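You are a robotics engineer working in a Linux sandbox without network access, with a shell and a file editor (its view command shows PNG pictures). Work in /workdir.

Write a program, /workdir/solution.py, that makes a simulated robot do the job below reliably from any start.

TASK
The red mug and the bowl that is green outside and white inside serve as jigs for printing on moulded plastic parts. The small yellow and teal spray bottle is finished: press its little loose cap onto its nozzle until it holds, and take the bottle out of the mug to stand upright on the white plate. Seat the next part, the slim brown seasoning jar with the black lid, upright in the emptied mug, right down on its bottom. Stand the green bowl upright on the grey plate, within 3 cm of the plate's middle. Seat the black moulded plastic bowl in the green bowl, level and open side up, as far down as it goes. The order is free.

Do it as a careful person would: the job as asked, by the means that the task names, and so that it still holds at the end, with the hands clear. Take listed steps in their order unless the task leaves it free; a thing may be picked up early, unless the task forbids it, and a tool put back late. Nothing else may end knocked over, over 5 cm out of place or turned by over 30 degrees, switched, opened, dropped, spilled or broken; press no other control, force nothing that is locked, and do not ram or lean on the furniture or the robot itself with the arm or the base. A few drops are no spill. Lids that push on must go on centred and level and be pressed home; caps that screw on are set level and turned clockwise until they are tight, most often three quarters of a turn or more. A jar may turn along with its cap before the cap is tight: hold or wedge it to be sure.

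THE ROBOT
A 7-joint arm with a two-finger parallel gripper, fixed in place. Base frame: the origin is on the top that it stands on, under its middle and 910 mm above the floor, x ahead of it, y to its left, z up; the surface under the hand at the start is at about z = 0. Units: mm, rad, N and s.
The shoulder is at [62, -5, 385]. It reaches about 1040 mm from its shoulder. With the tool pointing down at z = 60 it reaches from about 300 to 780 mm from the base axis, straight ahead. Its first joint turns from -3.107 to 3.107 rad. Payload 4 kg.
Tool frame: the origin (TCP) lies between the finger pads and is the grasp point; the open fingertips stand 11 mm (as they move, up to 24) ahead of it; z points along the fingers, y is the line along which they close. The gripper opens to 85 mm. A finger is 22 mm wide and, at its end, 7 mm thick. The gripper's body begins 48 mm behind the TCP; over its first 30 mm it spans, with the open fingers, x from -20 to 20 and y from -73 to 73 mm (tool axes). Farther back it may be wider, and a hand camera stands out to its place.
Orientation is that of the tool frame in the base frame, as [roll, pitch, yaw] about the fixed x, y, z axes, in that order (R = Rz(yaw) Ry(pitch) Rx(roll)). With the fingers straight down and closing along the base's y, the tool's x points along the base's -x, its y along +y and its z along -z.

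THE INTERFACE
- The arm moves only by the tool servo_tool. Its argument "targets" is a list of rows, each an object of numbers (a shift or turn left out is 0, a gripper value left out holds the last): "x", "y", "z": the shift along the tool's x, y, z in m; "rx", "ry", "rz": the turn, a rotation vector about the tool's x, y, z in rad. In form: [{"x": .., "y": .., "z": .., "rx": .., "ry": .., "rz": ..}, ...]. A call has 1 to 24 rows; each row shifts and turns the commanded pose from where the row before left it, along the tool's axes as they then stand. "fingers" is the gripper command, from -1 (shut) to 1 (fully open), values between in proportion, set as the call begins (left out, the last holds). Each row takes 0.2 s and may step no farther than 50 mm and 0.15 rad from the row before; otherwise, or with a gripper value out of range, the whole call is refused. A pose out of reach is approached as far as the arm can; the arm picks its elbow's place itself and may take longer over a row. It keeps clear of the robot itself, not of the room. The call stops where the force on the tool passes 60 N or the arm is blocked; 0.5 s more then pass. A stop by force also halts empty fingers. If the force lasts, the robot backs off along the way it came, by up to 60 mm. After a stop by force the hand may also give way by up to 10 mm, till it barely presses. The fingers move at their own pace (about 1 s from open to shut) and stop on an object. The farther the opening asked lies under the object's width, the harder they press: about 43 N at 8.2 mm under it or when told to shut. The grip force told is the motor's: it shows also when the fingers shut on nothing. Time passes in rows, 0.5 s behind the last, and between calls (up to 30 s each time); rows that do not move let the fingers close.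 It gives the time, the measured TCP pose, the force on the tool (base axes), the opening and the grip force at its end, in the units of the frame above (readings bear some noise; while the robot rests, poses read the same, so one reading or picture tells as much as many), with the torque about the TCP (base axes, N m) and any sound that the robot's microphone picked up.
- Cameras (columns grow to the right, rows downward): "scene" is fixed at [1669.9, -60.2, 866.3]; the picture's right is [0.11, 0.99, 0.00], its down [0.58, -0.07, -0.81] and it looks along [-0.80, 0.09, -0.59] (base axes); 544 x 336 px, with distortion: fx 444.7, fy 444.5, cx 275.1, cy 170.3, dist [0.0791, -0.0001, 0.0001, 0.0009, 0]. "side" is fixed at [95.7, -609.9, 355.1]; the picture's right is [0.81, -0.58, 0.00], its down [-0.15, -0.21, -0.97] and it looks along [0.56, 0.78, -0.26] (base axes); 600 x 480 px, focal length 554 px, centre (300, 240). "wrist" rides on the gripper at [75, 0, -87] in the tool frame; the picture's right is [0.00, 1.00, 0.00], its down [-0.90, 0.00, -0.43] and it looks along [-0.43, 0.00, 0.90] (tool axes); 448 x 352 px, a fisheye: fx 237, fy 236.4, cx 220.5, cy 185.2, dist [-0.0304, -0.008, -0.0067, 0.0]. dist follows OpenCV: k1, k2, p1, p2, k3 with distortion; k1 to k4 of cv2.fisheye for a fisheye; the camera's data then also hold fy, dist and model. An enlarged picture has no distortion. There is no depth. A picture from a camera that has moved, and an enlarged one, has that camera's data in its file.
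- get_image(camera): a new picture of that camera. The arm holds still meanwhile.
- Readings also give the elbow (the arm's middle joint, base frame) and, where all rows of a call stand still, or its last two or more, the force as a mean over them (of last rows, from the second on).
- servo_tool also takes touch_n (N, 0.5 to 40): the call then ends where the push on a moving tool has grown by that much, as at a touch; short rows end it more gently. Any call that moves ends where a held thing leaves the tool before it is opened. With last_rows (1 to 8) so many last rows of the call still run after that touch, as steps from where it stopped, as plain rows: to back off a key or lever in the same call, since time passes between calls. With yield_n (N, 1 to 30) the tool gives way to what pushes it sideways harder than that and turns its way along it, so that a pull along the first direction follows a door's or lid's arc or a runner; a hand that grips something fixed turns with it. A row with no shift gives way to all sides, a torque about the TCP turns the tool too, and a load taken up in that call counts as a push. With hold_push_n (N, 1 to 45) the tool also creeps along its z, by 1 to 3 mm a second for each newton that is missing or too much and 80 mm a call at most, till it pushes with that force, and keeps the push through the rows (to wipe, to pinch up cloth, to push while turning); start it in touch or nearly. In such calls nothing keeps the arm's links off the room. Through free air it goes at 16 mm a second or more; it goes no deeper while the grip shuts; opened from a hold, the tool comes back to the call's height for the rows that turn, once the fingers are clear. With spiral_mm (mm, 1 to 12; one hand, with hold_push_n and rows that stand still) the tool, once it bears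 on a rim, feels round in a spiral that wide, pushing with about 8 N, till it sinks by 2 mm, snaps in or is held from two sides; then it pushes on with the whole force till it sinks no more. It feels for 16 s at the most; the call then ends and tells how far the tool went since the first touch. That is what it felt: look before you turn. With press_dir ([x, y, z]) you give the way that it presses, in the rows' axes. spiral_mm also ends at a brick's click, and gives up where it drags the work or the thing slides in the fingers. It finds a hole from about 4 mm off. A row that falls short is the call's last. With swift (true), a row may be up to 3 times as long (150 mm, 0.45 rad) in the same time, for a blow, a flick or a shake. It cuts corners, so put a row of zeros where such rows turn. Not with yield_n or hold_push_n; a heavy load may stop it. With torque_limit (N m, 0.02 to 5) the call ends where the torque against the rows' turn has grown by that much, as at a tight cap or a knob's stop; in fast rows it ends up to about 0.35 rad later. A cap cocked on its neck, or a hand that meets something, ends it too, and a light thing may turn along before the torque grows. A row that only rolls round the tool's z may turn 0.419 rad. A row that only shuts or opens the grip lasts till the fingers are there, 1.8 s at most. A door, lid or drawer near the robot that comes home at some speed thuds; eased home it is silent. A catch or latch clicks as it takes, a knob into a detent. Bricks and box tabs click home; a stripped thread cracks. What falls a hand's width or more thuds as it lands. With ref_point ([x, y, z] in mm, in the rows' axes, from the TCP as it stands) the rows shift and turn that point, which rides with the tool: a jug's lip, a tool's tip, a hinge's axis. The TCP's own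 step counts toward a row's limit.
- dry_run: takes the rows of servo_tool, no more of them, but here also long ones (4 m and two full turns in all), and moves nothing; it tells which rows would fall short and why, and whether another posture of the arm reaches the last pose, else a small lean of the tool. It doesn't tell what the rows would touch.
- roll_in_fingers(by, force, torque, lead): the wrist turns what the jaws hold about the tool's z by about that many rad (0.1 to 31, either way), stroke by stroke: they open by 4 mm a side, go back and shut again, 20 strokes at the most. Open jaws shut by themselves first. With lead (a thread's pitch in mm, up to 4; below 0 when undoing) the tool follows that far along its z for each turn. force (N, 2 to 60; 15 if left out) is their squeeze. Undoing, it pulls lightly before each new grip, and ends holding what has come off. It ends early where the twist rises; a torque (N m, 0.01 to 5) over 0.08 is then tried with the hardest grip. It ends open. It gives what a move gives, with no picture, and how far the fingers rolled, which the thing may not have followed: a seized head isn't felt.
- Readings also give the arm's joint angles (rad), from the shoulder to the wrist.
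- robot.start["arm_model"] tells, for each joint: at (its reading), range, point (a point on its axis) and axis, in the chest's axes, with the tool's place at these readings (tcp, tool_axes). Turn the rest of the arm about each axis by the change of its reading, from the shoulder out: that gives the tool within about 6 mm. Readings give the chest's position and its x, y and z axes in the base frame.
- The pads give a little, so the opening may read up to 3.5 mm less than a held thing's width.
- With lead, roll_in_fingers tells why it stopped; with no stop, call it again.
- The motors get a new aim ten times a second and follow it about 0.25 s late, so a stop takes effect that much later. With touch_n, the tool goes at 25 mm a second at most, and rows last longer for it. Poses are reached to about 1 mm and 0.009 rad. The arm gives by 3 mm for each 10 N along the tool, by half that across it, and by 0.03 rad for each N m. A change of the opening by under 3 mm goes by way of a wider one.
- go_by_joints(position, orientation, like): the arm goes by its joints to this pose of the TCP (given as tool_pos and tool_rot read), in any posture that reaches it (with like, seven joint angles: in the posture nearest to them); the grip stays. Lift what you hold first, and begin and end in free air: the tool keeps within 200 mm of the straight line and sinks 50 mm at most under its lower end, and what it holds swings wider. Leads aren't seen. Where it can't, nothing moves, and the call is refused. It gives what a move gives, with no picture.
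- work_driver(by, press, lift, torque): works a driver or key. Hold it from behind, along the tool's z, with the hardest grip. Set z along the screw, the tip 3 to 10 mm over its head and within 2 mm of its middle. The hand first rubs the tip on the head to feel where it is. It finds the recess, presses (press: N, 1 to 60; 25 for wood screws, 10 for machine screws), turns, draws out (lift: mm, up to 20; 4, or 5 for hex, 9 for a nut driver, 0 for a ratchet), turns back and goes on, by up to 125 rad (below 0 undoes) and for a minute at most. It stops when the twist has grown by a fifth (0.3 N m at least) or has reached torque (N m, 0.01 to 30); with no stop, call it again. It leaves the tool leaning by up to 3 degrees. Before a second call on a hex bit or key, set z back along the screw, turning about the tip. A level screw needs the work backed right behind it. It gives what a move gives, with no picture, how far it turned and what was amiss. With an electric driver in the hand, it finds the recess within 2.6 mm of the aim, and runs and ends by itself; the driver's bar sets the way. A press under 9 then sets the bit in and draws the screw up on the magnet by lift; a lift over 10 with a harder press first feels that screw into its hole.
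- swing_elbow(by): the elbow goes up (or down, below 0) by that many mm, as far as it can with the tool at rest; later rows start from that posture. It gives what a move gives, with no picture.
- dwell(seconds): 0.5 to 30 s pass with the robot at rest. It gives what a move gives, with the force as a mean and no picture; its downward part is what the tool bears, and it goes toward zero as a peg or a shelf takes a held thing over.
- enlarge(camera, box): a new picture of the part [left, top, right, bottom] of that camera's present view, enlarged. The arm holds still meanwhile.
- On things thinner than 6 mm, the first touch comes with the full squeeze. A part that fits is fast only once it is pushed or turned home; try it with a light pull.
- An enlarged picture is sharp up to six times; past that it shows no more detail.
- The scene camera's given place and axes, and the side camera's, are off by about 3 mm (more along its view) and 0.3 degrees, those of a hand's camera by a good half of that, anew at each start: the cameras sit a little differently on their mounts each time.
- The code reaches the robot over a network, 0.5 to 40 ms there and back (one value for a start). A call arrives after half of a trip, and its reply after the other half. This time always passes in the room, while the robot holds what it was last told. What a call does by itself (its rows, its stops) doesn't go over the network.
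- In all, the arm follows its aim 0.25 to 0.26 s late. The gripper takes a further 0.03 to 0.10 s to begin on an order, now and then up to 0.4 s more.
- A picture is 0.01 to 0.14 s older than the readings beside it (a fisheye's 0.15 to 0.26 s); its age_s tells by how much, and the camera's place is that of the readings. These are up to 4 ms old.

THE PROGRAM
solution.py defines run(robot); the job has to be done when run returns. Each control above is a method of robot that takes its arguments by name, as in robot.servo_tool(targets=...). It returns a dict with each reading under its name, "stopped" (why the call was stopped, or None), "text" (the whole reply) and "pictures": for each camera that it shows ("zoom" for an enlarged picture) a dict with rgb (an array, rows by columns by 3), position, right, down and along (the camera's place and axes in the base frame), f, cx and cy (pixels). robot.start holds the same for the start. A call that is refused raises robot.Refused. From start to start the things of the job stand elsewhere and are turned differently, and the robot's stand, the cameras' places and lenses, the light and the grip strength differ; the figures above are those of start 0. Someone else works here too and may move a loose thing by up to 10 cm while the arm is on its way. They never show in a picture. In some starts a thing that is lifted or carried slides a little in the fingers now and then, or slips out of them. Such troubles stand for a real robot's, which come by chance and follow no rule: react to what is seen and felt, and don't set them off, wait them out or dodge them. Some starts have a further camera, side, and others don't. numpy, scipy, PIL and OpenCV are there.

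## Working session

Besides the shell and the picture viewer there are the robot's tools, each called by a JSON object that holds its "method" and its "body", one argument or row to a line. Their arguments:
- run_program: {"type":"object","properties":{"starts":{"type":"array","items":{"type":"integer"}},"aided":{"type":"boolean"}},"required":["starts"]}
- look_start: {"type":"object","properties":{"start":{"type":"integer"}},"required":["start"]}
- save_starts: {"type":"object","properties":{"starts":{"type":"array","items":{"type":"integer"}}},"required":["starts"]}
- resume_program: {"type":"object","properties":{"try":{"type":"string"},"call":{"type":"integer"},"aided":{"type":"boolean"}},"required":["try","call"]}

Start 0 reads:
t: 0.0
tool_pos: [537.4, -82.2, 317.4]
tool_rot: [3.142, 0.0, -3.141]
ft_force: [0.0, 0.2, -0.1]
torque: [-0.01, 0.01, -0.03]
gripper_width: 85.2
grasp_force: 0.0
joint angles: [0.374, 0.602, 0.904, 1.529, -0.489, 1.25, -2.539]
elbow: [288.7, 80.1, 726.3]
chest position: [-0.1, 0.1, 384.8]
chest axes: [[1.0, 0.0, 0.0], [0.0, 1.0, 0.0], [0.0, 0.0, 1.0]]
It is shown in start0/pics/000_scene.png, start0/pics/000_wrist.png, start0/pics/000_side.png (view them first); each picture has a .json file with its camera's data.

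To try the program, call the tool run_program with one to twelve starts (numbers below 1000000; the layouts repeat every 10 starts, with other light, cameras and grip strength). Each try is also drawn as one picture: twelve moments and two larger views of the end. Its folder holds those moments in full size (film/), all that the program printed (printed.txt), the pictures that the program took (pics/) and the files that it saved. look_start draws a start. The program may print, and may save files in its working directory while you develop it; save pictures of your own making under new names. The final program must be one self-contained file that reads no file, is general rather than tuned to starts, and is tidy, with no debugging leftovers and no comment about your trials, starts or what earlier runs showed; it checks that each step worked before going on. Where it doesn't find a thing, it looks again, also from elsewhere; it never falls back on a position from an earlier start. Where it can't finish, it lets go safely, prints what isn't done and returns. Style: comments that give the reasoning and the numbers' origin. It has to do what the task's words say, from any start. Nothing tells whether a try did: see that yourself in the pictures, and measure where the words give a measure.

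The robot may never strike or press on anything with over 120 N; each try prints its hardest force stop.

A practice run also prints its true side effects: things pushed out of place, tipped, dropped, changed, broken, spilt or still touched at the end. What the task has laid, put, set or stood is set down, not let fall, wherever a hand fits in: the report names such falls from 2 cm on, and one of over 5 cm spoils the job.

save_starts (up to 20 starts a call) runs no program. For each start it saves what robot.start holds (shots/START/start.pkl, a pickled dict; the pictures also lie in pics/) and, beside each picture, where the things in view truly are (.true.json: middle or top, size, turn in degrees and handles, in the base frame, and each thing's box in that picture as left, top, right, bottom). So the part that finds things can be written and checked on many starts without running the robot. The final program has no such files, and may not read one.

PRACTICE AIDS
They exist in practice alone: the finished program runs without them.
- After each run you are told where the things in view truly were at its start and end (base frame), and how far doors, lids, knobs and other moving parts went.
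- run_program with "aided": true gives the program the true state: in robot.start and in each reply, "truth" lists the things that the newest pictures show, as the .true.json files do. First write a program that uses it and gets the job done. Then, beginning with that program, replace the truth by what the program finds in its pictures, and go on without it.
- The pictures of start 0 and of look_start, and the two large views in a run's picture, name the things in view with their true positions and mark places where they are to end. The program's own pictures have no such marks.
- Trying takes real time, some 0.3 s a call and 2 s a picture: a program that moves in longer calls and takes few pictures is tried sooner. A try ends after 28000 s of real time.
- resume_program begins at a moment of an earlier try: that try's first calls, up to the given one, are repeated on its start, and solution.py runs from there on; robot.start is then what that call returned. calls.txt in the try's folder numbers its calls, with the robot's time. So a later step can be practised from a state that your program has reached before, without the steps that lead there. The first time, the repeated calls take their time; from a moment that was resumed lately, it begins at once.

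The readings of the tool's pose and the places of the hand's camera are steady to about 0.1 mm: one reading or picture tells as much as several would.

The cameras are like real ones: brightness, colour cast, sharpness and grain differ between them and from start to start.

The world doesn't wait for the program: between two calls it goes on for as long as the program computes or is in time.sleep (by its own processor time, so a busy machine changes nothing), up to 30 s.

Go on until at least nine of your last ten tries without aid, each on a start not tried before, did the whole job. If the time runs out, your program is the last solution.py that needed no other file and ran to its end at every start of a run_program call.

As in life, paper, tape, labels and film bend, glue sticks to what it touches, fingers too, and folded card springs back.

```bash
cd /workdir; ls -laR . | head -50; cat start0/pics/*.json; nproc; free -g; python3 -c "import cv2, scipy, numpy; print(cv2.__version__, scipy.__version__, numpy.__version__)"; pip list 2>/dev/null
```

```text
.:
total 16
drwxr-xr-x  4 agent agent 4096 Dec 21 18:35 .
drwxr-xr-x 22 root  root  4096 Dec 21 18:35 ..
drwxr-xr-x  2 agent agent 4096 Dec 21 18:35 pics
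drwxr-xr-x  3 agent agent 4096 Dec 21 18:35 start0

./pics:
total 8
drwxr-xr-x 2 agent agent 4096 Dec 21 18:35 .
drwxr-xr-x 4 agent agent 4096 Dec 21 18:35 ..

./start0:
total 12
drwxr-xr-x 3 agent agent 4096 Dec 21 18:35 .
drwxr-xr-x 4 agent agent 4096 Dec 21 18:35 ..
drwxr-xr-x 2 agent agent 4096 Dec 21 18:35 pics

./start0/pics:
total 964
drwxr-xr-x 2 agent agent   4096 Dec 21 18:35 .
drwxr-xr-x 3 agent agent   4096 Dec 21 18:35 ..
-rw-r--r-- 1 agent agent    272 Jan  1  1970 000_scene.json
-rw-r--r-- 1 agent agent 294651 Jan  1  1970 000_scene.png
-rw-r--r-- 1 agent agent    190 Jan  1  1970 000_side.json
-rw-r--r-- 1 agent agent 436699 Jan  1  1970 000_side.png
-rw-r--r-- 1 agent agent    264 Jan  1  1970 000_wrist.json
-rw-r--r-- 1 agent agent 232998 Jan  1  1970 000_wrist.png
{"position": [1669.9, -60.2, 866.3], "right": [0.1139, 0.9935, 0.0], "down": [0.5843, -0.067, -0.8088], "along": [-0.8035, 0.0921, -0.5881], "f": 444.7, "cx": 275.1, "cy": 170.3, "fy": 444.5, "dist": [0.0791, -0.0001, 0.0001, 0.0009, 0], "model": "radial", "age_s": 0.099}{"position": [95.7, -609.9, 355.1], "right": [0.812, -0.5837, 0.0], "down": [-0.151, -0.21, -0.966], "along": [0.5638, 0.7844, -0.2587], "f": 554.5, "cx": 300.0, "cy": 240.0, "age_s": 0.092}{"position": [462.3, -82.4, 404.2], "right": [-0.0012, 1.0, 0.0011], "down": [0.902, 0.0006, 0.4317], "along": [0.4317, 0.0015, -0.902], "f": 237.0, "cx": 220.5, "cy": 185.2, "fy": 236.4, "dist": [-0.0304, -0.008, -0.0067, 0.0], "model": "fisheye", "age_s": 0.202}2
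               total        used        free      shared  buff/cache   available
Mem:               3           0           3           0           0           3
Swap:              0           0           0
4.12.0 1.16.1 2.3.5
```

View /workdir/start0/pics/000_scene.png

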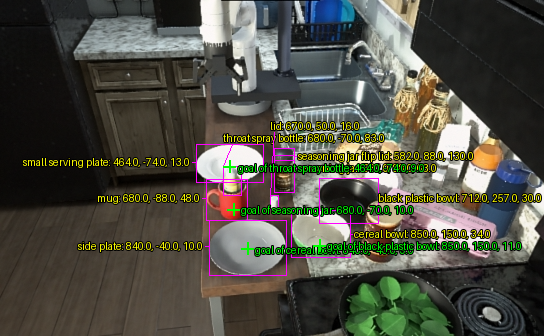

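View /workdir/start0/pics/000_wrist.png

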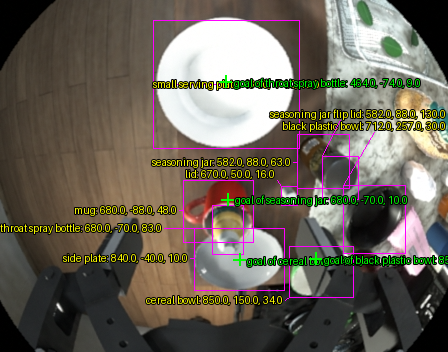

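View /workdir/start0/pics/000_side.png

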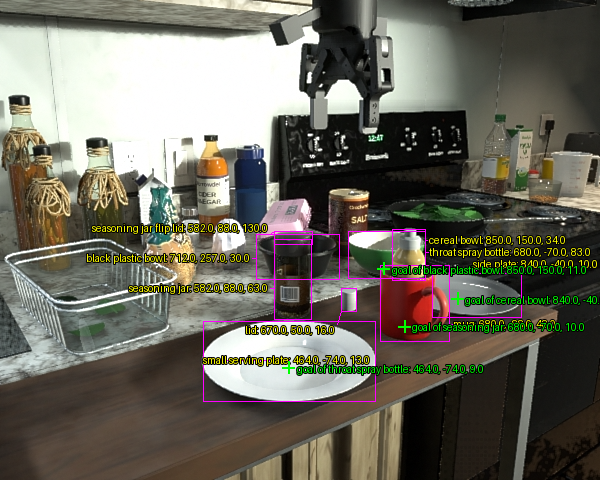

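{"method": "save_starts", "body": {
  "starts": [0,1,2,3,4,5,6,7,8,9,10,11,12,13,14,15,16,17,18,19]
}}

```text
shots/0: start.pkl, pics/000_scene.true.json, pics/000_wrist.true.json, pics/000_side.true.json
shots/1: start.pkl, pics/000_scene.true.json, pics/000_wrist.true.json, pics/000_side.true.json
shots/2: start.pkl, pics/000_scene.true.json, pics/000_wrist.true.json, pics/000_side.true.json
shots/3: start.pkl, pics/000_scene.true.json, pics/000_wrist.true.json, pics/000_side.true.json
shots/4: start.pkl, pics/000_scene.true.json, pics/000_wrist.true.json, pics/000_side.true.json
shots/5: start.pkl, pics/000_scene.true.json, pics/000_wrist.true.json, pics/000_side.true.json
shots/6: start.pkl, pics/000_scene.true.json, pics/000_wrist.true.json, pics/000_side.true.json
shots/7: start.pkl, pics/000_scene.true.json, pics/000_wrist.true.json, pics/000_side.true.json
shots/8: start.pkl, pics/000_scene.true.json, pics/000_wrist.true.json, pics/000_side.true.json
shots/9: start.pkl, pics/000_scene.true.json, pics/000_wrist.true.json, pics/000_side.true.json
shots/10: start.pkl, pics/000_scene.true.json, pics/000_wrist.true.json, pics/000_side.true.json
shots/11: start.pkl, pics/000_scene.true.json, pics/000_wrist.true.json, pics/000_side.true.json
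shots/12: start.pkl, pics/000_scene.true.json, pics/000_wrist.true.json, pics/000_side.true.json
shots/13: start.pkl, pics/000_scene.true.json, pics/000_wrist.true.json, pics/000_side.true.json
shots/14: start.pkl, pics/000_scene.true.json, pics/000_wrist.true.json, pics/000_side.true.json
shots/15: start.pkl, pics/000_scene.true.json, pics/000_wrist.true.json, pics/000_side.true.json
shots/16: start.pkl, pics/000_scene.true.json, pics/000_wrist.true.json, pics/000_side.true.json
shots/17: start.pkl, pics/000_scene.true.json, pics/000_wrist.true.json, pics/000_side.true.json
shots/18: start.pkl, pics/000_scene.true.json, pics/000_wrist.true.json, pics/000_side.true.json
shots/19: start.pkl, pics/000_scene.true.json, pics/000_wrist.true.json, pics/000_side.true.json
```

```bash
cd /workdir; ls shots/0 shots/0/pics; cat shots/0/pics/000_scene.true.json; echo; python3 -c "
import pickle
d=pickle.load(open('shots/0/start.pkl','rb'))
for k,v in d.items():
    if k=='pictures':
        for c,p in v.items(): print(c,{a:(b if a!='rgb' else b.shape) for a,b in p.items()})
    else: print(k,v)
"
```

```text
shots/0:
pics
start.pkl

shots/0/pics:
000_scene.json
000_scene.png
000_scene.true.json
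000_side.json
000_side.png
000_side.true.json
000_wrist.json
000_wrist.png
000_wrist.true.json
{"time_s": 0.0, "things": [{"name": "throat spray bottle", "centre": [680.0, -70.0, 83.0], "size": [48.0, 48.0, 152.0], "yaw": 0.0, "tilt": 0, "foot_top_z": [7.0, 159.0], "box": [223, 166, 241, 195]}, {"name": "small serving plate", "centre": [464.0, -74.0, 13.0], "size": [220.0, 217.0, 25.0], "yaw": 4.0, "tilt": 0, "foot_top_z": [0.0, 25.0], "box": [196, 144, 263, 182]}, {"name": "seasoning jar", "centre": [582.0, 88.0, 63.0], "size": [58.0, 57.0, 126.0], "yaw": 87.0, "tilt": 0, "foot_top_z": [0.0, 126.0], "box": [274, 155, 294, 192]}, {"name": "mug", "centre": [680.0, -88.0, 48.0], "size": [116.0, 78.0, 95.0], "yaw": -90.0, "tilt": 0, "foot_top_z": [0.0, 95.0], "handles": [[680.0, -142.0, 56.0]], "box": [206, 179, 247, 220]}, {"name": "cereal bowl", "centre": [850.0, 150.0, 34.0], "size": [150.0, 148.0, 68.0], "yaw": 0.0, "tilt": 0, "foot_top_z": [0.0, 68.0], "box": [291, 210, 350, 257]}, {"name": "side plate", "centre": [840.0, -40.0, 10.0], "size": [200.0, 197.0, 20.0], "yaw": 0.0, "tilt": 0, "foot_top_z": [0.0, 20.0], "box": [209, 220, 286, 275]}, {"name": "black plastic bowl", "centre": [712.0, 257.0, 30.0], "size": [152.0, 148.0, 59.0], "yaw": 0.0, "tilt": 0, "foot_top_z": [0.0, 59.0], "box": [319, 178, 378, 223]}, {"name": "seasoning jar flip lid", "centre": [582.0, 88.0, 130.0], "handles": [[613.0, 86.0, 130.0]], "moves": "turns", "axis": [-0.05, -1.0, 0.0], "pivot": [553.0, 89.0, 127.0], "now": -0.0, "shut_open": [0.0, 150.0], "box": [274, 148, 294, 160]}, {"name": "lid", "centre": [670.0, 50.0, 16.0], "size": [24.0, 24.0, 32.0], "yaw": 0.0, "tilt": 0, "foot_top_z": [0.0, 32.0], "box": [270, 195, 278, 209]}]}
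stopped None
text t: 0.0
tool_pos: [537.4, -82.2, 317.4]
tool_rot: [3.142, 0.0, -3.141]
ft_force: [0.0, 0.2, -0.1]
torque: [-0.01, 0.01, -0.03]
gripper_width: 85.2
grasp_force: 0.0
joint angles: [0.374, 0.602, 0.904, 1.529, -0.489, 1.25, -2.539]
elbow: [288.7, 80.1, 726.3]
chest position: [-0.1, 0.1, 384.8]
chest axes: [[1.0, 0.0, 0.0], [0.0, 1.0, 0.0], [0.0, 0.0, 1.0]]
t 0.0
tool_pos [537.4, -82.2, 317.4]
tool_rot [3.142, 0.0, -3.141]
ft_force [0.0, 0.2, -0.1]
torque [-0.01, 0.01, -0.03]
gripper_width 85.2
grasp_force 0.0
joint angles [0.374, 0.602, 0.904, 1.529, -0.489, 1.25, -2.539]
elbow [288.7, 80.1, 726.3]
chest position [-0.1, 0.1, 384.8]
chest axes [[1.0, 0.0, 0.0], [0.0, 1.0, 0.0], [0.0, 0.0, 1.0]]
scene {'position': array([1669.9,  -60.2,  866.3]), 'right': array([0.1139, 0.9935, 0.    ]), 'down': array([ 0.5843, -0.067 , -0.8088]), 'along': array([-0.8035,  0.0921, -0.5881]), 'f': 444.7, 'cx': 275.1, 'cy': 170.3, 'fy': 444.5, 'dist': array([ 0.0791, -0.0001,  0.0001,  0.0009,  0.    ]), 'model': 'radial', 'age_s': 0.099, 'rgb': (336, 544, 3)}
wrist {'position': array([462.3, -82.4, 404.2]), 'right': array([-0.0012,  1.    ,  0.0011]), 'down': array([9.020e-01, 6.000e-04, 4.317e-01]), 'along': array([ 0.4317,  0.0015, -0.902 ]), 'f': 237.0, 'cx': 220.5, 'cy': 185.2, 'fy': 236.4, 'dist': array([-0.0304, -0.008 , -0.0067,  0.    ]), 'model': 'fisheye', 'age_s': 0.202, 'rgb': (352, 448, 3)}
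side {'position': array([  95.7, -609.9,  355.1]), 'right': array([ 0.812 , -0.5837,  0.    ]), 'down': array([-0.151, -0.21 , -0.966]), 'along': array([ 0.5638,  0.7844, -0.2587]), 'f': 554.5, 'cx': 300.0, 'cy': 240.0, 'age_s': 0.092, 'rgb': (480, 600, 3)}
arm_model {'at': [0.3735, 0.60144, 0.90443, 1.52908, -0.48799, 1.24948, -2.5398], 'range': [[-3.05433, 3.05433], [-2.19911, 2.19911], [-3.05433, 3.05433], [0.03491, 2.53073], [-3.05433, 3.05433], [-2.04204, 2.04204], [-3.05433, 3.05433]], 'point': [[60.0, 0.0, -128.3], [62.0, -5.0, 0.0], [175.1, 32.5, 173.5], [288.4, 81.1, 344.1], [453.9, -25.6, 275.6], [536.9, -82.4, 242.2], [537.2, -82.3, 74.8]], 'axis': [[0.0, 0.0, 1.0], [-0.3648, 0.9311, 0.0], [-0.5269, -0.2065, -0.8245], [0.378, 0.8119, -0.4449], [-0.7826, 0.5369, 0.315], [0.5658, 0.8246, 0.0002], [-0.0008, 0.0004, 1.0]], 'slides': [False, False, False, False, False, False, False], 'tcp': [537.3, -82.3, -67.3], 'tool_axes': [[-1.0, -0.0004, -0.0008], [-0.0004, 1.0, -0.0004], [0.0008, -0.0004, -1.0]]}
```

```bash
cd /workdir; python3 -c "
import pickle,json,glob
for s in range(20):
    d=pickle.load(open(f'shots/{s}/start.pkl','rb'))
    print(s,d['tool_pos'],d['tool_rot'],d['joint angles'],d['chest position'],{c:(p['position'].tolist(),p['f'],p['rgb'].shape) for c,p in d['pictures'].items()})
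    th={}
    for f in glob.glob(f'shots/{s}/pics/*.true.json'):
        for t in json.load(open(f))['things']: th[t['name']]=t
    for n in sorted(th):
        t=th[n]; print('    ',n,t['centre'],t.get('size'),t.get('yaw'),t.get('handles',''))
"
```

```text
0 [537.4, -82.2, 317.4] [3.142, 0.0, -3.141] [0.374, 0.602, 0.904, 1.529, -0.489, 1.25, -2.539] [-0.1, 0.1, 384.8] {'scene': ([1669.9, -60.2, 866.3], 444.7, (336, 544, 3)), 'wrist': ([462.3, -82.4, 404.2], 237.0, (352, 448, 3)), 'side': ([95.7, -609.9, 355.1], 554.5, (480, 600, 3))}
     black plastic bowl [712.0, 257.0, 30.0] [152.0, 148.0, 59.0] 0.0 
     cereal bowl [850.0, 150.0, 34.0] [150.0, 148.0, 68.0] 0.0 
     lid [670.0, 50.0, 16.0] [24.0, 24.0, 32.0] 0.0 
     mug [680.0, -88.0, 48.0] [116.0, 78.0, 95.0] -90.0 [[680.0, -142.0, 56.0]]
     seasoning jar [582.0, 88.0, 63.0] [58.0, 57.0, 126.0] 87.0 
     seasoning jar flip lid [582.0, 88.0, 130.0] None None [[613.0, 86.0, 130.0]]
     side plate [840.0, -40.0, 10.0] [200.0, 197.0, 20.0] 0.0 
     small serving plate [464.0, -74.0, 13.0] [220.0, 217.0, 25.0] 4.0 
     throat spray bottle [680.0, -70.0, 83.0] [48.0, 48.0, 152.0] 0.0 
1 [447.8, -104.8, 384.7] [-3.142, 0.0, 3.142] [0.518, 0.363, 1.093, 1.667, -0.333, 1.314, -2.51] [0.1, 0.0, 384.9] {'scene': ([755.1, -646.5, 1113.9], 444.7, (336, 544, 3)), 'wrist': ([372.3, -104.9, 471.6], 237.0, (352, 448, 3)), 'side': ([1469.8, -684.3, 406.6], 659.4, (480, 600, 3))}
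     black plastic bowl [712.0, 307.0, 30.0] [152.0, 148.0, 59.0] 0.0 
     cereal bowl [850.0, 200.0, 34.0] [150.0, 148.0, 68.0] 0.0 
     mug [680.0, -38.0, 48.0] [116.0, 78.0, 95.0] -90.0 [[680.0, -92.0, 56.0]]
     seasoning jar [528.0, 200.0, 63.0] [58.0, 57.0, 126.0] -132.0 
     seasoning jar flip lid [528.0, 200.0, 130.0] None None [[505.0, 221.0, 130.0]]
     side plate [840.0, 10.0, 10.0] [200.0, 197.0, 20.0] 0.0 
     small serving plate [499.0, -11.0, 13.0] [220.0, 217.0, 25.0] -99.0 
     throat spray bottle [680.0, -20.0, 83.0] [48.0, 48.0, 152.0] 0.0 
2 [438.8, 320.6, 396.3] [3.142, 0.0, 3.142] [0.641, 0.464, -0.098, 1.286, 0.044, 1.393, 2.405] [0.1, -0.1, 384.8] {'scene': ([518.4, -545.4, 880.3], 420.7, (336, 544, 3)), 'wrist': ([363.4, 321.0, 483.0], 237.0, (352, 448, 3)), 'side': ([1197.9, -593.5, 345.9], 526.5, (480, 600, 3))}
     bag of shredded cheese [544.0, 438.0, 54.0] None None 
     black plastic bowl [762.0, 307.0, 30.0] [152.0, 148.0, 59.0] 0.0 
     cereal bowl [900.0, 200.0, 34.0] [150.0, 148.0, 68.0] 0.0 
     clear salad tub [360.0, 317.0, 43.0] [290.0, 170.0, 85.0] 95.0 
     crumpled clear bag [678.0, 437.0, 41.0] None None 
     mug [730.0, -38.0, 48.0] [116.0, 78.0, 95.0] -90.0 [[730.0, -92.0, 56.0]]
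     seasoning jar [604.0, 231.0, 63.0] [58.0, 57.0, 126.0] -104.0 
     seasoning jar flip lid [604.0, 231.0, 130.0] None None [[574.0, 238.0, 130.0]]
     short pepper oil bottle [369.0, 606.0, 126.0] [66.0, 66.0, 252.0] 50.0 
     side plate [890.0, 10.0, 10.0] [200.0, 197.0, 20.0] 0.0 
     small serving plate [335.0, -17.0, 13.0] [220.0, 217.0, 25.0] -172.0 
     spinach leaf [338.0, 398.0, 9.0] [61.0, 47.0, 11.0] 160.0 
     throat spray bottle [730.0, -20.0, 83.0] [48.0, 48.0, 152.0] 0.0 
3 [323.6, 269.3, 375.3] [-3.141, 0.0, 3.141] [0.693, 0.204, -0.12, 1.733, 0.026, 1.206, 2.32] [0.1, 0.3, 384.7] {'scene': ([836.2, -463.4, 818.8], 327.7, (336, 544, 3)), 'wrist': ([248.8, 269.1, 462.2], 237.0, (352, 448, 3)), 'side': ([511.8, -740.5, 381.4], 625.7, (480, 600, 3))}
     bag of shredded cheese [494.0, 388.0, 54.0] None None 
     black plastic bowl [712.0, 257.0, 30.0] [152.0, 148.0, 59.0] 0.0 
     cereal bowl [850.0, 150.0, 34.0] [150.0, 148.0, 68.0] 0.0 
     clear salad tub [310.0, 267.0, 43.0] [290.0, 170.0, 85.0] 95.0 
     mug [680.0, -88.0, 48.0] [116.0, 78.0, 95.0] -90.0 [[680.0, -142.0, 56.0]]
     seasoning jar [542.0, 189.0, 63.0] [58.0, 57.0, 126.0] -143.0 
     seasoning jar flip lid [542.0, 189.0, 130.0] None None [[523.0, 214.0, 130.0]]
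     short pepper oil bottle [319.0, 556.0, 126.0] [66.0, 66.0, 252.0] 50.0 
     side plate [849.0, -79.0, 10.0] [200.0, 197.0, 20.0] 90.0 
     small serving plate [475.0, -20.0, 13.0] [220.0, 217.0, 25.0] -91.0 
     spinach leaf [288.0, 348.0, 9.0] [61.0, 47.0, 11.0] 160.0 
     tall pepper oil bottle [304.0, 636.0, 173.0] [76.0, 76.0, 345.0] 50.0 
     throat spray bottle [680.0, -70.0, 83.0] [48.0, 48.0, 152.0] 0.0 
4 [286.3, 359.7, 379.5] [3.141, 0.0, -3.141] [0.96, 0.307, -0.063, 1.58, 0.021, 1.257, 2.115] [-0.1, -0.0, 384.6] {'scene': ([775.6, -524.6, 724.7], 368.0, (336, 544, 3)), 'wrist': ([211.1, 360.1, 466.3], 237.0, (352, 448, 3)), 'side': ([1353.8, -674.7, 653.6], 659.4, (480, 600, 3))}
     bag of shredded cheese [444.0, 438.0, 54.0] None None 
     black plastic bowl [662.0, 307.0, 30.0] [152.0, 148.0, 59.0] 0.0 
     cereal bowl [800.0, 200.0, 34.0] [150.0, 148.0, 68.0] 0.0 
     clear salad tub [260.0, 317.0, 43.0] [290.0, 170.0, 85.0] 95.0 
     mug [630.0, -38.0, 48.0] [116.0, 78.0, 95.0] -90.0 [[630.0, -92.0, 56.0]]
     seasoning jar [500.0, 175.0, 63.0] [58.0, 57.0, 126.0] -167.0 
     seasoning jar flip lid [500.0, 175.0, 130.0] None None [[493.0, 205.0, 130.0]]
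     short pepper oil bottle [269.0, 606.0, 126.0] [66.0, 66.0, 252.0] 50.0 
     side plate [790.0, 10.0, 10.0] [200.0, 197.0, 20.0] 0.0 
     small serving plate [452.0, -18.0, 13.0] [220.0, 217.0, 25.0] -180.0 
     spinach leaf [228.0, 246.0, 9.0] [71.0, 37.0, 9.0] 21.0 
     tall pepper oil bottle [254.0, 686.0, 173.0] [76.0, 76.0, 345.0] 50.0 
     throat spray bottle [630.0, -20.0, 83.0] [48.0, 48.0, 152.0] 0.0 
     wide herb oil bottle [389.0, 659.0, 129.0] [88.0, 88.0, 257.0] 50.0 
5 [541.6, -48.3, 320.5] [-3.141, 0.0, -3.142] [0.445, 0.597, 0.906, 1.525, -0.485, 1.257, -2.613] [0.2, -0.0, 384.7] {'scene': ([1252.1, -473.1, 1089.1], 444.7, (336, 544, 3)), 'wrist': ([466.2, -48.2, 407.4], 237.0, (352, 448, 3)), 'side': ([1549.1, -597.5, 569.2], 659.4, (480, 600, 3))}
     black plastic bowl [712.0, 307.0, 30.0] [152.0, 148.0, 59.0] 0.0 
     cereal bowl [850.0, 200.0, 34.0] [150.0, 148.0, 68.0] 0.0 
     lid [670.0, 100.0, 16.0] [24.0, 24.0, 32.0] 0.0 
     mug [680.0, -38.0, 48.0] [116.0, 78.0, 95.0] -90.0 [[680.0, -92.0, 56.0]]
     seasoning jar [503.0, 263.0, 63.0] [58.0, 57.0, 126.0] -59.0 
     seasoning jar flip lid [503.0, 263.0, 130.0] None None [[477.0, 247.0, 130.0]]
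     side plate [840.0, 10.0, 10.0] [200.0, 197.0, 20.0] 0.0 
     small serving plate [409.0, 10.0, 13.0] [220.0, 217.0, 25.0] 73.0 
     throat spray bottle [680.0, -20.0, 83.0] [48.0, 48.0, 152.0] 0.0 
6 [316.5, 333.8, 391.6] [3.141, 0.0, -3.141] [0.862, 0.288, -0.066, 1.564, 0.019, 1.29, 2.21] [0.2, 0.3, 384.8] {'scene': ([729.4, -523.5, 865.6], 386.4, (336, 544, 3)), 'wrist': ([241.3, 333.8, 478.2], 237.0, (352, 448, 3)), 'side': ([1482.8, -1195.0, 767.8], 659.4, (480, 600, 3))}
     bag of shredded cheese [544.0, 438.0, 54.0] None None 
     black plastic bowl [716.0, 263.0, 30.0] [152.0, 148.0, 59.0] 89.0 
     cereal bowl [900.0, 200.0, 34.0] [150.0, 148.0, 68.0] 0.0 
     clear salad tub [360.0, 317.0, 43.0] [290.0, 170.0, 85.0] 95.0 
     mug [730.0, -38.0, 48.0] [116.0, 78.0, 95.0] -90.0 [[730.0, -92.0, 56.0]]
     seasoning jar [542.0, 266.0, 63.0] [58.0, 57.0, 126.0] -110.0 
     seasoning jar flip lid [542.0, 266.0, 130.0] None None [[513.0, 277.0, 130.0]]
     short pepper oil bottle [369.0, 606.0, 126.0] [66.0, 66.0, 252.0] 50.0 
     side plate [890.0, 10.0, 10.0] [200.0, 197.0, 20.0] 0.0 
     small serving plate [361.0, 8.0, 13.0] [220.0, 217.0, 25.0] -170.0 
     spinach leaf [328.0, 246.0, 9.0] [71.0, 37.0, 9.0] 21.0 
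     tall pepper oil bottle [354.0, 686.0, 173.0] [76.0, 76.0, 345.0] 50.0 
     throat spray bottle [730.0, -20.0, 83.0] [48.0, 48.0, 152.0] 0.0 
7 [466.9, 277.8, 342.5] [3.141, 0.0, -3.142] [0.382, 0.513, -0.347, 1.415, 0.178, 1.243, 2.398] [0.1, -0.2, 384.8] {'scene': ([909.0, -434.3, 765.6], 400.1, (336, 544, 3)), 'wrist': ([392.2, 277.8, 429.2], 237.0, (352, 448, 3)), 'side': ([1328.2, -303.0, 350.2], 592.3, (480, 600, 3))}
     bag of shredded cheese [494.0, 438.0, 54.0] None None 
     black plastic bowl [712.0, 307.0, 30.0] [152.0, 148.0, 59.0] 0.0 
     cereal bowl [850.0, 200.0, 34.0] [150.0, 148.0, 68.0] 0.0 
     clear salad tub [310.0, 317.0, 43.0] [290.0, 170.0, 85.0] 95.0 
     crumpled clear bag [628.0, 437.0, 41.0] None None 
     lid [670.0, 100.0, 16.0] [24.0, 24.0, 32.0] 0.0 
     mug [680.0, -38.0, 48.0] [116.0, 78.0, 95.0] -90.0 [[680.0, -92.0, 56.0]]
     seasoning jar [536.0, 235.0, 63.0] [58.0, 57.0, 126.0] -150.0 
     seasoning jar flip lid [536.0, 235.0, 130.0] None None [[520.0, 262.0, 130.0]]
     short pepper oil bottle [319.0, 606.0, 126.0] [66.0, 66.0, 252.0] 50.0 
     side plate [840.0, 10.0, 10.0] [200.0, 197.0, 20.0] 0.0 
     small serving plate [442.0, 39.0, 13.0] [220.0, 217.0, 25.0] 92.0 
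     spinach leaf [288.0, 398.0, 9.0] [61.0, 47.0, 11.0] 160.0 
     throat spray bottle [680.0, -20.0, 83.0] [48.0, 48.0, 152.0] 0.0 
8 [485.6, 244.2, 321.9] [3.141, 0.0, -3.141] [0.194, 0.559, -0.529, 1.459, 0.291, 1.201, 2.379] [-0.0, 0.0, 384.8] {'scene': ([1232.5, -356.8, 1083.1], 444.7, (336, 544, 3)), 'wrist': ([410.1, 244.1, 408.5], 237.0, (352, 448, 3)), 'side': ([478.2, -1012.4, 424.9], 659.4, (480, 600, 3))}
     bag of shredded cheese [494.0, 438.0, 54.0] None None 
     black plastic bowl [712.0, 307.0, 30.0] [152.0, 148.0, 59.0] 0.0 
     cereal bowl [850.0, 200.0, 34.0] [150.0, 148.0, 68.0] 0.0 
     clear salad tub [310.0, 317.0, 43.0] [290.0, 170.0, 85.0] 95.0 
     crumpled clear bag [628.0, 437.0, 41.0] None None 
     lid [670.0, 100.0, 16.0] [24.0, 24.0, 32.0] 0.0 
     mug [680.0, -38.0, 48.0] [116.0, 78.0, 95.0] -90.0 [[680.0, -92.0, 56.0]]
     salt canister spout [880.0, 329.0, 137.0] None None [[880.0, 340.0, 141.0]]
     seasoning jar [531.0, 176.0, 63.0] [58.0, 57.0, 126.0] 128.0 
     seasoning jar flip lid [531.0, 176.0, 130.0] None None [[555.0, 195.0, 130.0]]
     side plate [840.0, 10.0, 10.0] [200.0, 197.0, 20.0] 0.0 
     small serving plate [510.0, 10.0, 13.0] [220.0, 217.0, 25.0] 0.0 
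     spinach leaf [288.0, 398.0, 9.0] [61.0, 47.0, 11.0] 160.0 
     throat spray bottle [680.0, -20.0, 83.0] [48.0, 48.0, 152.0] 0.0 
9 [483.4, 223.0, 331.6] [-3.141, 0.0, 3.142] [0.122, 0.532, -0.576, 1.485, 0.3, 1.213, 2.402] [0.0, -0.0, 384.8] {'scene': ([844.4, -476.3, 788.3], 438.3, (336, 544, 3)), 'wrist': ([408.0, 223.1, 418.4], 237.0, (352, 448, 3)), 'side': ([1635.7, -467.1, 549.5], 659.4, (480, 600, 3))}
     bag of shredded cheese [544.0, 438.0, 54.0] None None 
     black plastic bowl [719.0, 253.0, 30.0] [152.0, 148.0, 59.0] 4.0 
     cereal bowl [900.0, 200.0, 34.0] [150.0, 148.0, 68.0] 0.0 
     clear salad tub [360.0, 317.0, 43.0] [290.0, 170.0, 85.0] 95.0 
     crumpled clear bag [678.0, 437.0, 41.0] None None 
     lid [720.0, 100.0, 16.0] [24.0, 24.0, 32.0] 0.0 
     mug [730.0, -38.0, 48.0] [116.0, 78.0, 95.0] -90.0 [[730.0, -92.0, 56.0]]
     seasoning jar [544.0, 177.0, 63.0] [58.0, 57.0, 126.0] 126.0 
     seasoning jar flip lid [544.0, 177.0, 130.0] None None [[569.0, 195.0, 130.0]]
     side plate [890.0, 10.0, 10.0] [200.0, 197.0, 20.0] 0.0 
     small serving plate [494.0, 1.0, 13.0] [220.0, 217.0, 25.0] -177.0 
     spinach leaf [338.0, 398.0, 9.0] [61.0, 47.0, 11.0] 160.0 
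     throat spray bottle [730.0, -20.0, 83.0] [48.0, 48.0, 152.0] 0.0 
10 [495.5, -223.1, 325.9] [-3.141, 0.0, 3.141] [-0.131, 0.524, 0.55, 1.485, -0.283, 1.211, -2.421] [-0.2, 0.0, 384.8] {'scene': ([981.6, -495.4, 791.7], 444.7, (336, 544, 3)), 'wrist': ([420.9, -223.0, 412.4], 237.0, (352, 448, 3)), 'side': ([1493.9, 11.5, 357.0], 607.6, (480, 600, 3))}
     black plastic bowl [712.0, 257.0, 30.0] [152.0, 148.0, 59.0] 0.0 
     cereal bowl [850.0, 150.0, 34.0] [150.0, 148.0, 68.0] 0.0 
     lid [670.0, 50.0, 16.0] [24.0, 24.0, 32.0] 0.0 
     mug [680.0, -88.0, 48.0] [116.0, 78.0, 95.0] -90.0 [[680.0, -142.0, 56.0]]
     seasoning jar [582.0, 88.0, 63.0] [58.0, 57.0, 126.0] 87.0 
     seasoning jar flip lid [582.0, 88.0, 130.0] None None [[613.0, 86.0, 130.0]]
     side plate [840.0, -40.0, 10.0] [200.0, 197.0, 20.0] 0.0 
     small serving plate [464.0, -74.0, 13.0] [220.0, 217.0, 25.0] 4.0 
     throat spray bottle [680.0, -70.0, 83.0] [48.0, 48.0, 152.0] 0.0 
11 [417.8, -192.3, 410.9] [-3.141, 0.0, -3.142] [-0.07, 0.255, 0.557, 1.58, -0.136, 1.346, -2.499] [-0.0, 0.3, 384.8] {'scene': ([944.5, -510.5, 703.9], 444.7, (336, 544, 3)), 'wrist': ([342.7, -192.2, 497.7], 237.0, (352, 448, 3)), 'side': ([-236.1, -1686.6, 930.6], 659.4, (480, 600, 3))}
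     black plastic bowl [712.0, 307.0, 30.0] [152.0, 148.0, 59.0] 0.0 
     cereal bowl [850.0, 200.0, 34.0] [150.0, 148.0, 68.0] 0.0 
     mug [680.0, -38.0, 48.0] [116.0, 78.0, 95.0] -90.0 [[680.0, -92.0, 56.0]]
     seasoning jar [528.0, 200.0, 63.0] [58.0, 57.0, 126.0] -132.0 
     side plate [840.0, 10.0, 10.0] [200.0, 197.0, 20.0] 0.0 
     small serving plate [499.0, -11.0, 13.0] [220.0, 217.0, 25.0] -99.0 
     throat spray bottle [680.0, -20.0, 83.0] [48.0, 48.0, 152.0] 0.0 
12 [421.9, 158.1, 382.9] [3.141, 0.0, -3.142] [-0.229, 0.349, -0.867, 1.644, 0.276, 1.276, 2.45] [0.1, -0.1, 384.9] {'scene': ([1097.7, -899.0, 831.8], 444.7, (336, 544, 3)), 'wrist': ([346.7, 158.0, 469.8], 237.0, (352, 448, 3)), 'side': ([1687.2, -1109.5, 616.3], 659.4, (480, 600, 3))}
     black plastic bowl [762.0, 307.0, 30.0] [152.0, 148.0, 59.0] 0.0 
     cereal bowl [900.0, 200.0, 34.0] [150.0, 148.0, 68.0] 0.0 
     clear salad tub [360.0, 317.0, 43.0] [290.0, 170.0, 85.0] 95.0 
     mug [730.0, -38.0, 48.0] [116.0, 78.0, 95.0] -90.0 [[730.0, -92.0, 56.0]]
     seasoning jar [604.0, 231.0, 63.0] [58.0, 57.0, 126.0] -104.0 
     seasoning jar flip lid [604.0, 231.0, 130.0] None None [[574.0, 238.0, 130.0]]
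     side plate [890.0, 10.0, 10.0] [200.0, 197.0, 20.0] 0.0 
     small serving plate [335.0, -17.0, 13.0] [220.0, 217.0, 25.0] -172.0 
     spinach leaf [390.0, 313.0, 8.0] [67.0, 48.0, 9.0] 90.0 
     throat spray bottle [730.0, -20.0, 83.0] [48.0, 48.0, 152.0] 0.0 
13 [390.5, 182.3, 380.9] [-3.142, 0.0, 3.142] [-0.068, 0.269, -0.724, 1.703, 0.188, 1.239, 2.442] [-0.1, -0.1, 384.6] {'scene': ([525.2, -507.0, 798.1], 401.8, (336, 544, 3)), 'wrist': ([315.3, 182.4, 467.4], 237.0, (352, 448, 3)), 'side': ([1431.8, 90.4, 398.3], 545.0, (480, 600, 3))}
     bag of shredded cheese [494.0, 388.0, 54.0] None None 
     black plastic bowl [712.0, 257.0, 30.0] [152.0, 148.0, 59.0] 0.0 
     cereal bowl [850.0, 150.0, 34.0] [150.0, 148.0, 68.0] 0.0 
     clear salad tub [310.0, 267.0, 43.0] [290.0, 170.0, 85.0] 95.0 
     mug [680.0, -88.0, 48.0] [116.0, 78.0, 95.0] -90.0 [[680.0, -142.0, 56.0]]
     seasoning jar [542.0, 189.0, 63.0] [58.0, 57.0, 126.0] -143.0 
     seasoning jar flip lid [542.0, 189.0, 130.0] None None [[523.0, 214.0, 130.0]]
     side plate [849.0, -79.0, 10.0] [200.0, 197.0, 20.0] 90.0 
     small serving plate [475.0, -20.0, 13.0] [220.0, 217.0, 25.0] -91.0 
     spinach leaf [288.0, 348.0, 9.0] [61.0, 47.0, 11.0] 160.0 
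     throat spray bottle [680.0, -70.0, 83.0] [48.0, 48.0, 152.0] 0.0 
14 [341.7, 308.2, 350.1] [3.14, 0.0, 3.142] [0.756, 0.314, -0.094, 1.669, 0.031, 1.159, 2.283] [-0.1, 0.1, 385.0] {'scene': ([1088.5, -1129.2, 1036.1], 444.7, (336, 544, 3)), 'wrist': ([266.9, 307.6, 436.6], 237.0, (352, 448, 3)), 'side': ([1063.1, -540.5, 342.9], 581.0, (480, 600, 3))}
     bag of shredded cheese [444.0, 438.0, 54.0] None None 
     black plastic bowl [662.0, 307.0, 30.0] [152.0, 148.0, 59.0] 0.0 
     cereal bowl [800.0, 200.0, 34.0] [150.0, 148.0, 68.0] 0.0 
     clear salad tub [260.0, 317.0, 43.0] [290.0, 170.0, 85.0] 95.0 
     crumpled clear bag [578.0, 437.0, 41.0] None None 
     mug [630.0, -38.0, 48.0] [116.0, 78.0, 95.0] -90.0 [[630.0, -92.0, 56.0]]
     seasoning jar [500.0, 175.0, 63.0] [58.0, 57.0, 126.0] -167.0 
     seasoning jar flip lid [500.0, 175.0, 130.0] None None [[493.0, 205.0, 130.0]]
     short pepper oil bottle [269.0, 606.0, 126.0] [66.0, 66.0, 252.0] 50.0 
     side plate [790.0, 10.0, 10.0] [200.0, 197.0, 20.0] 0.0 
     small serving plate [452.0, -18.0, 13.0] [220.0, 217.0, 25.0] -180.0 
     spinach leaf [238.0, 398.0, 9.0] [61.0, 47.0, 11.0] 160.0 
     throat spray bottle [630.0, -20.0, 83.0] [48.0, 48.0, 152.0] 0.0 
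     wide herb oil bottle [389.0, 659.0, 129.0] [88.0, 88.0, 257.0] 50.0 
15 [458.3, 107.0, 416.3] [3.141, 0.0, -3.141] [-0.506, 0.499, -1.215, 1.506, 0.468, 1.461, 2.423] [0.1, 0.1, 384.9] {'scene': ([693.3, -567.6, 779.4], 444.7, (336, 544, 3)), 'wrist': ([383.0, 107.2, 502.7], 237.0, (352, 448, 3)), 'side': ([1317.8, -859.9, 477.9], 659.4, (480, 600, 3))}
     black plastic bowl [712.0, 307.0, 30.0] [152.0, 148.0, 59.0] 0.0 
     cereal bowl [850.0, 200.0, 34.0] [150.0, 148.0, 68.0] 0.0 
     mug [680.0, -38.0, 48.0] [116.0, 78.0, 95.0] -90.0 [[680.0, -92.0, 56.0]]
     seasoning jar [503.0, 263.0, 63.0] [58.0, 57.0, 126.0] -59.0 
     seasoning jar flip lid [503.0, 263.0, 130.0] None None [[477.0, 247.0, 130.0]]
     side plate [840.0, 10.0, 10.0] [200.0, 197.0, 20.0] 0.0 
     small serving plate [409.0, 10.0, 13.0] [220.0, 217.0, 25.0] 73.0 
     throat spray bottle [680.0, -20.0, 83.0] [48.0, 48.0, 152.0] 0.0 
16 [431.7, 350.0, 311.2] [-3.141, 0.0, 3.142] [0.663, 0.56, -0.15, 1.414, 0.086, 1.175, 2.32] [-0.2, -0.0, 384.8] {'scene': ([940.6, -807.7, 1018.9], 444.7, (336, 544, 3)), 'wrist': ([356.3, 349.7, 397.9], 237.0, (352, 448, 3)), 'side': ([1390.4, -319.8, 414.0], 616.3, (480, 600, 3))}
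     bag of shredded cheese [544.0, 438.0, 54.0] None None 
     black plastic bowl [716.0, 263.0, 30.0] [152.0, 148.0, 59.0] 89.0 
     cereal bowl [900.0, 200.0, 34.0] [150.0, 148.0, 68.0] 0.0 
     clear salad tub [360.0, 317.0, 43.0] [290.0, 170.0, 85.0] 95.0 
     crumpled clear bag [678.0, 437.0, 41.0] None None 
     mug [730.0, -38.0, 48.0] [116.0, 78.0, 95.0] -90.0 [[730.0, -92.0, 56.0]]
     seasoning jar [542.0, 266.0, 63.0] [58.0, 57.0, 126.0] -110.0 
     seasoning jar flip lid [542.0, 266.0, 130.0] None None [[513.0, 277.0, 130.0]]
     short pepper oil bottle [369.0, 606.0, 126.0] [66.0, 66.0, 252.0] 50.0 
     side plate [890.0, 10.0, 10.0] [200.0, 197.0, 20.0] 0.0 
     small serving plate [361.0, 8.0, 13.0] [220.0, 217.0, 25.0] -170.0 
     spinach leaf [328.0, 246.0, 9.0] [71.0, 37.0, 9.0] 21.0 
     throat spray bottle [730.0, -20.0, 83.0] [48.0, 48.0, 152.0] 0.0 
     wide herb oil bottle [489.0, 659.0, 129.0] [88.0, 88.0, 257.0] 50.0 
17 [420.2, 344.7, 400.3] [3.142, 0.0, 3.141] [0.759, 0.464, -0.003, 1.271, 0.002, 1.407, 2.379] [-0.1, 0.0, 384.9] {'scene': ([381.3, -527.4, 684.2], 372.8, (336, 544, 3)), 'wrist': ([344.9, 344.8, 486.8], 237.0, (352, 448, 3)), 'side': ([1114.7, -912.4, 500.1], 659.4, (480, 600, 3))}
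     bag of shredded cheese [494.0, 438.0, 54.0] None None 
     black plastic bowl [712.0, 307.0, 30.0] [152.0, 148.0, 59.0] 0.0 
     cereal bowl [850.0, 200.0, 34.0] [150.0, 148.0, 68.0] 0.0 
     clear salad tub [310.0, 317.0, 43.0] [290.0, 170.0, 85.0] 95.0 
     crumpled clear bag [628.0, 437.0, 41.0] None None 
     mug [680.0, -38.0, 48.0] [116.0, 78.0, 95.0] -90.0 [[680.0, -92.0, 56.0]]
     seasoning jar [536.0, 235.0, 63.0] [58.0, 57.0, 126.0] -150.0 
     seasoning jar flip lid [536.0, 235.0, 130.0] None None [[520.0, 262.0, 130.0]]
     short pepper oil bottle [319.0, 606.0, 126.0] [66.0, 66.0, 252.0] 50.0 
     side plate [840.0, 10.0, 10.0] [200.0, 197.0, 20.0] 0.0 
     small serving plate [442.0, 39.0, 13.0] [220.0, 217.0, 25.0] 92.0 
     spinach leaf [278.0, 246.0, 9.0] [71.0, 37.0, 9.0] 21.0 
     throat spray bottle [680.0, -20.0, 83.0] [48.0, 48.0, 152.0] 0.0 
     wide herb oil bottle [439.0, 659.0, 129.0] [88.0, 88.0, 257.0] 50.0 
18 [542.9, -29.3, 370.2] [-3.141, 0.002, 3.141] [0.398, 0.504, 0.749, 1.421, -0.346, 1.347, -2.779] [-0.0, -0.1, 384.8] {'scene': ([291.8, -842.7, 780.0], 444.7, (336, 544, 3)), 'wrist': ([467.4, -29.4, 457.0], 237.0, (352, 448, 3)), 'side': ([1238.9, -389.9, 332.4], 588.5, (480, 600, 3))}
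     black plastic bowl [712.0, 307.0, 30.0] [152.0, 148.0, 59.0] 0.0 
     cereal bowl [850.0, 200.0, 34.0] [150.0, 148.0, 68.0] 0.0 
     lid [670.0, 100.0, 16.0] [24.0, 24.0, 32.0] 0.0 
     mug [680.0, -38.0, 48.0] [116.0, 78.0, 95.0] -90.0 [[680.0, -92.0, 56.0]]
     seasoning jar [531.0, 176.0, 63.0] [58.0, 57.0, 126.0] 128.0 
     seasoning jar flip lid [531.0, 176.0, 130.0] None None [[555.0, 195.0, 130.0]]
     side plate [840.0, 10.0, 10.0] [200.0, 197.0, 20.0] 0.0 
     small serving plate [510.0, 10.0, 13.0] [220.0, 217.0, 25.0] 0.0 
     throat spray bottle [680.0, -20.0, 83.0] [48.0, 48.0, 152.0] 0.0 
19 [294.6, 353.1, 353.4] [-3.142, 0.0, 3.142] [0.923, 0.326, -0.079, 1.641, 0.028, 1.176, 2.133] [0.0, 0.0, 385.0] {'scene': ([1374.7, 108.7, 1214.2], 427.2, (336, 544, 3)), 'wrist': ([219.7, 353.2, 440.3], 237.0, (352, 448, 3)), 'side': ([1484.8, 380.4, 347.4], 600.1, (480, 600, 3))}
     bag of shredded cheese [544.0, 438.0, 54.0] None None 
     black plastic bowl [719.0, 253.0, 30.0] [152.0, 148.0, 59.0] 4.0 
     cereal bowl [900.0, 200.0, 34.0] [150.0, 148.0, 68.0] 0.0 
     clear salad tub [360.0, 317.0, 43.0] [290.0, 170.0, 85.0] 95.0 
     mug [730.0, -38.0, 48.0] [116.0, 78.0, 95.0] -90.0 [[730.0, -92.0, 56.0]]
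     seasoning jar [544.0, 177.0, 63.0] [58.0, 57.0, 126.0] 126.0 
     seasoning jar flip lid [544.0, 177.0, 130.0] None None [[569.0, 195.0, 130.0]]
     short pepper oil bottle [369.0, 606.0, 126.0] [66.0, 66.0, 252.0] 50.0 
     side plate [890.0, 10.0, 10.0] [200.0, 197.0, 20.0] 0.0 
     small serving plate [494.0, 1.0, 13.0] [220.0, 217.0, 25.0] -177.0 
     spinach leaf [328.0, 246.0, 9.0] [71.0, 37.0, 9.0] 21.0 
     tall pepper oil bottle [354.0, 686.0, 173.0] [76.0, 76.0, 345.0] 50.0 
     throat spray bottle [730.0, -20.0, 83.0] [48.0, 48.0, 152.0] 0.0 
     wide herb oil bottle [489.0, 659.0, 129.0] [88.0, 88.0, 257.0] 50.0 
```

```bash
cd /workdir; python3 -c "
import pickle,numpy as np,cv2
for cam in ['scene','wrist','side']:
    ims=[]
    for s in range(12):
        d=pickle.load(open(f'shots/{s}/start.pkl','rb'))
        im=d['pictures'][cam]['rgb'].copy()
        cv2.putText(im,str(s),(5,25),0,1,(255,255,0),2)
        ims.append(im)
    m=np.vstack([np.hstack(ims[i*3:i*3+3]) for i in range(4)])
    cv2.imwrite(f'pics/m_{cam}.png',m[...,::-1])
"
```

```text
(no output)
```

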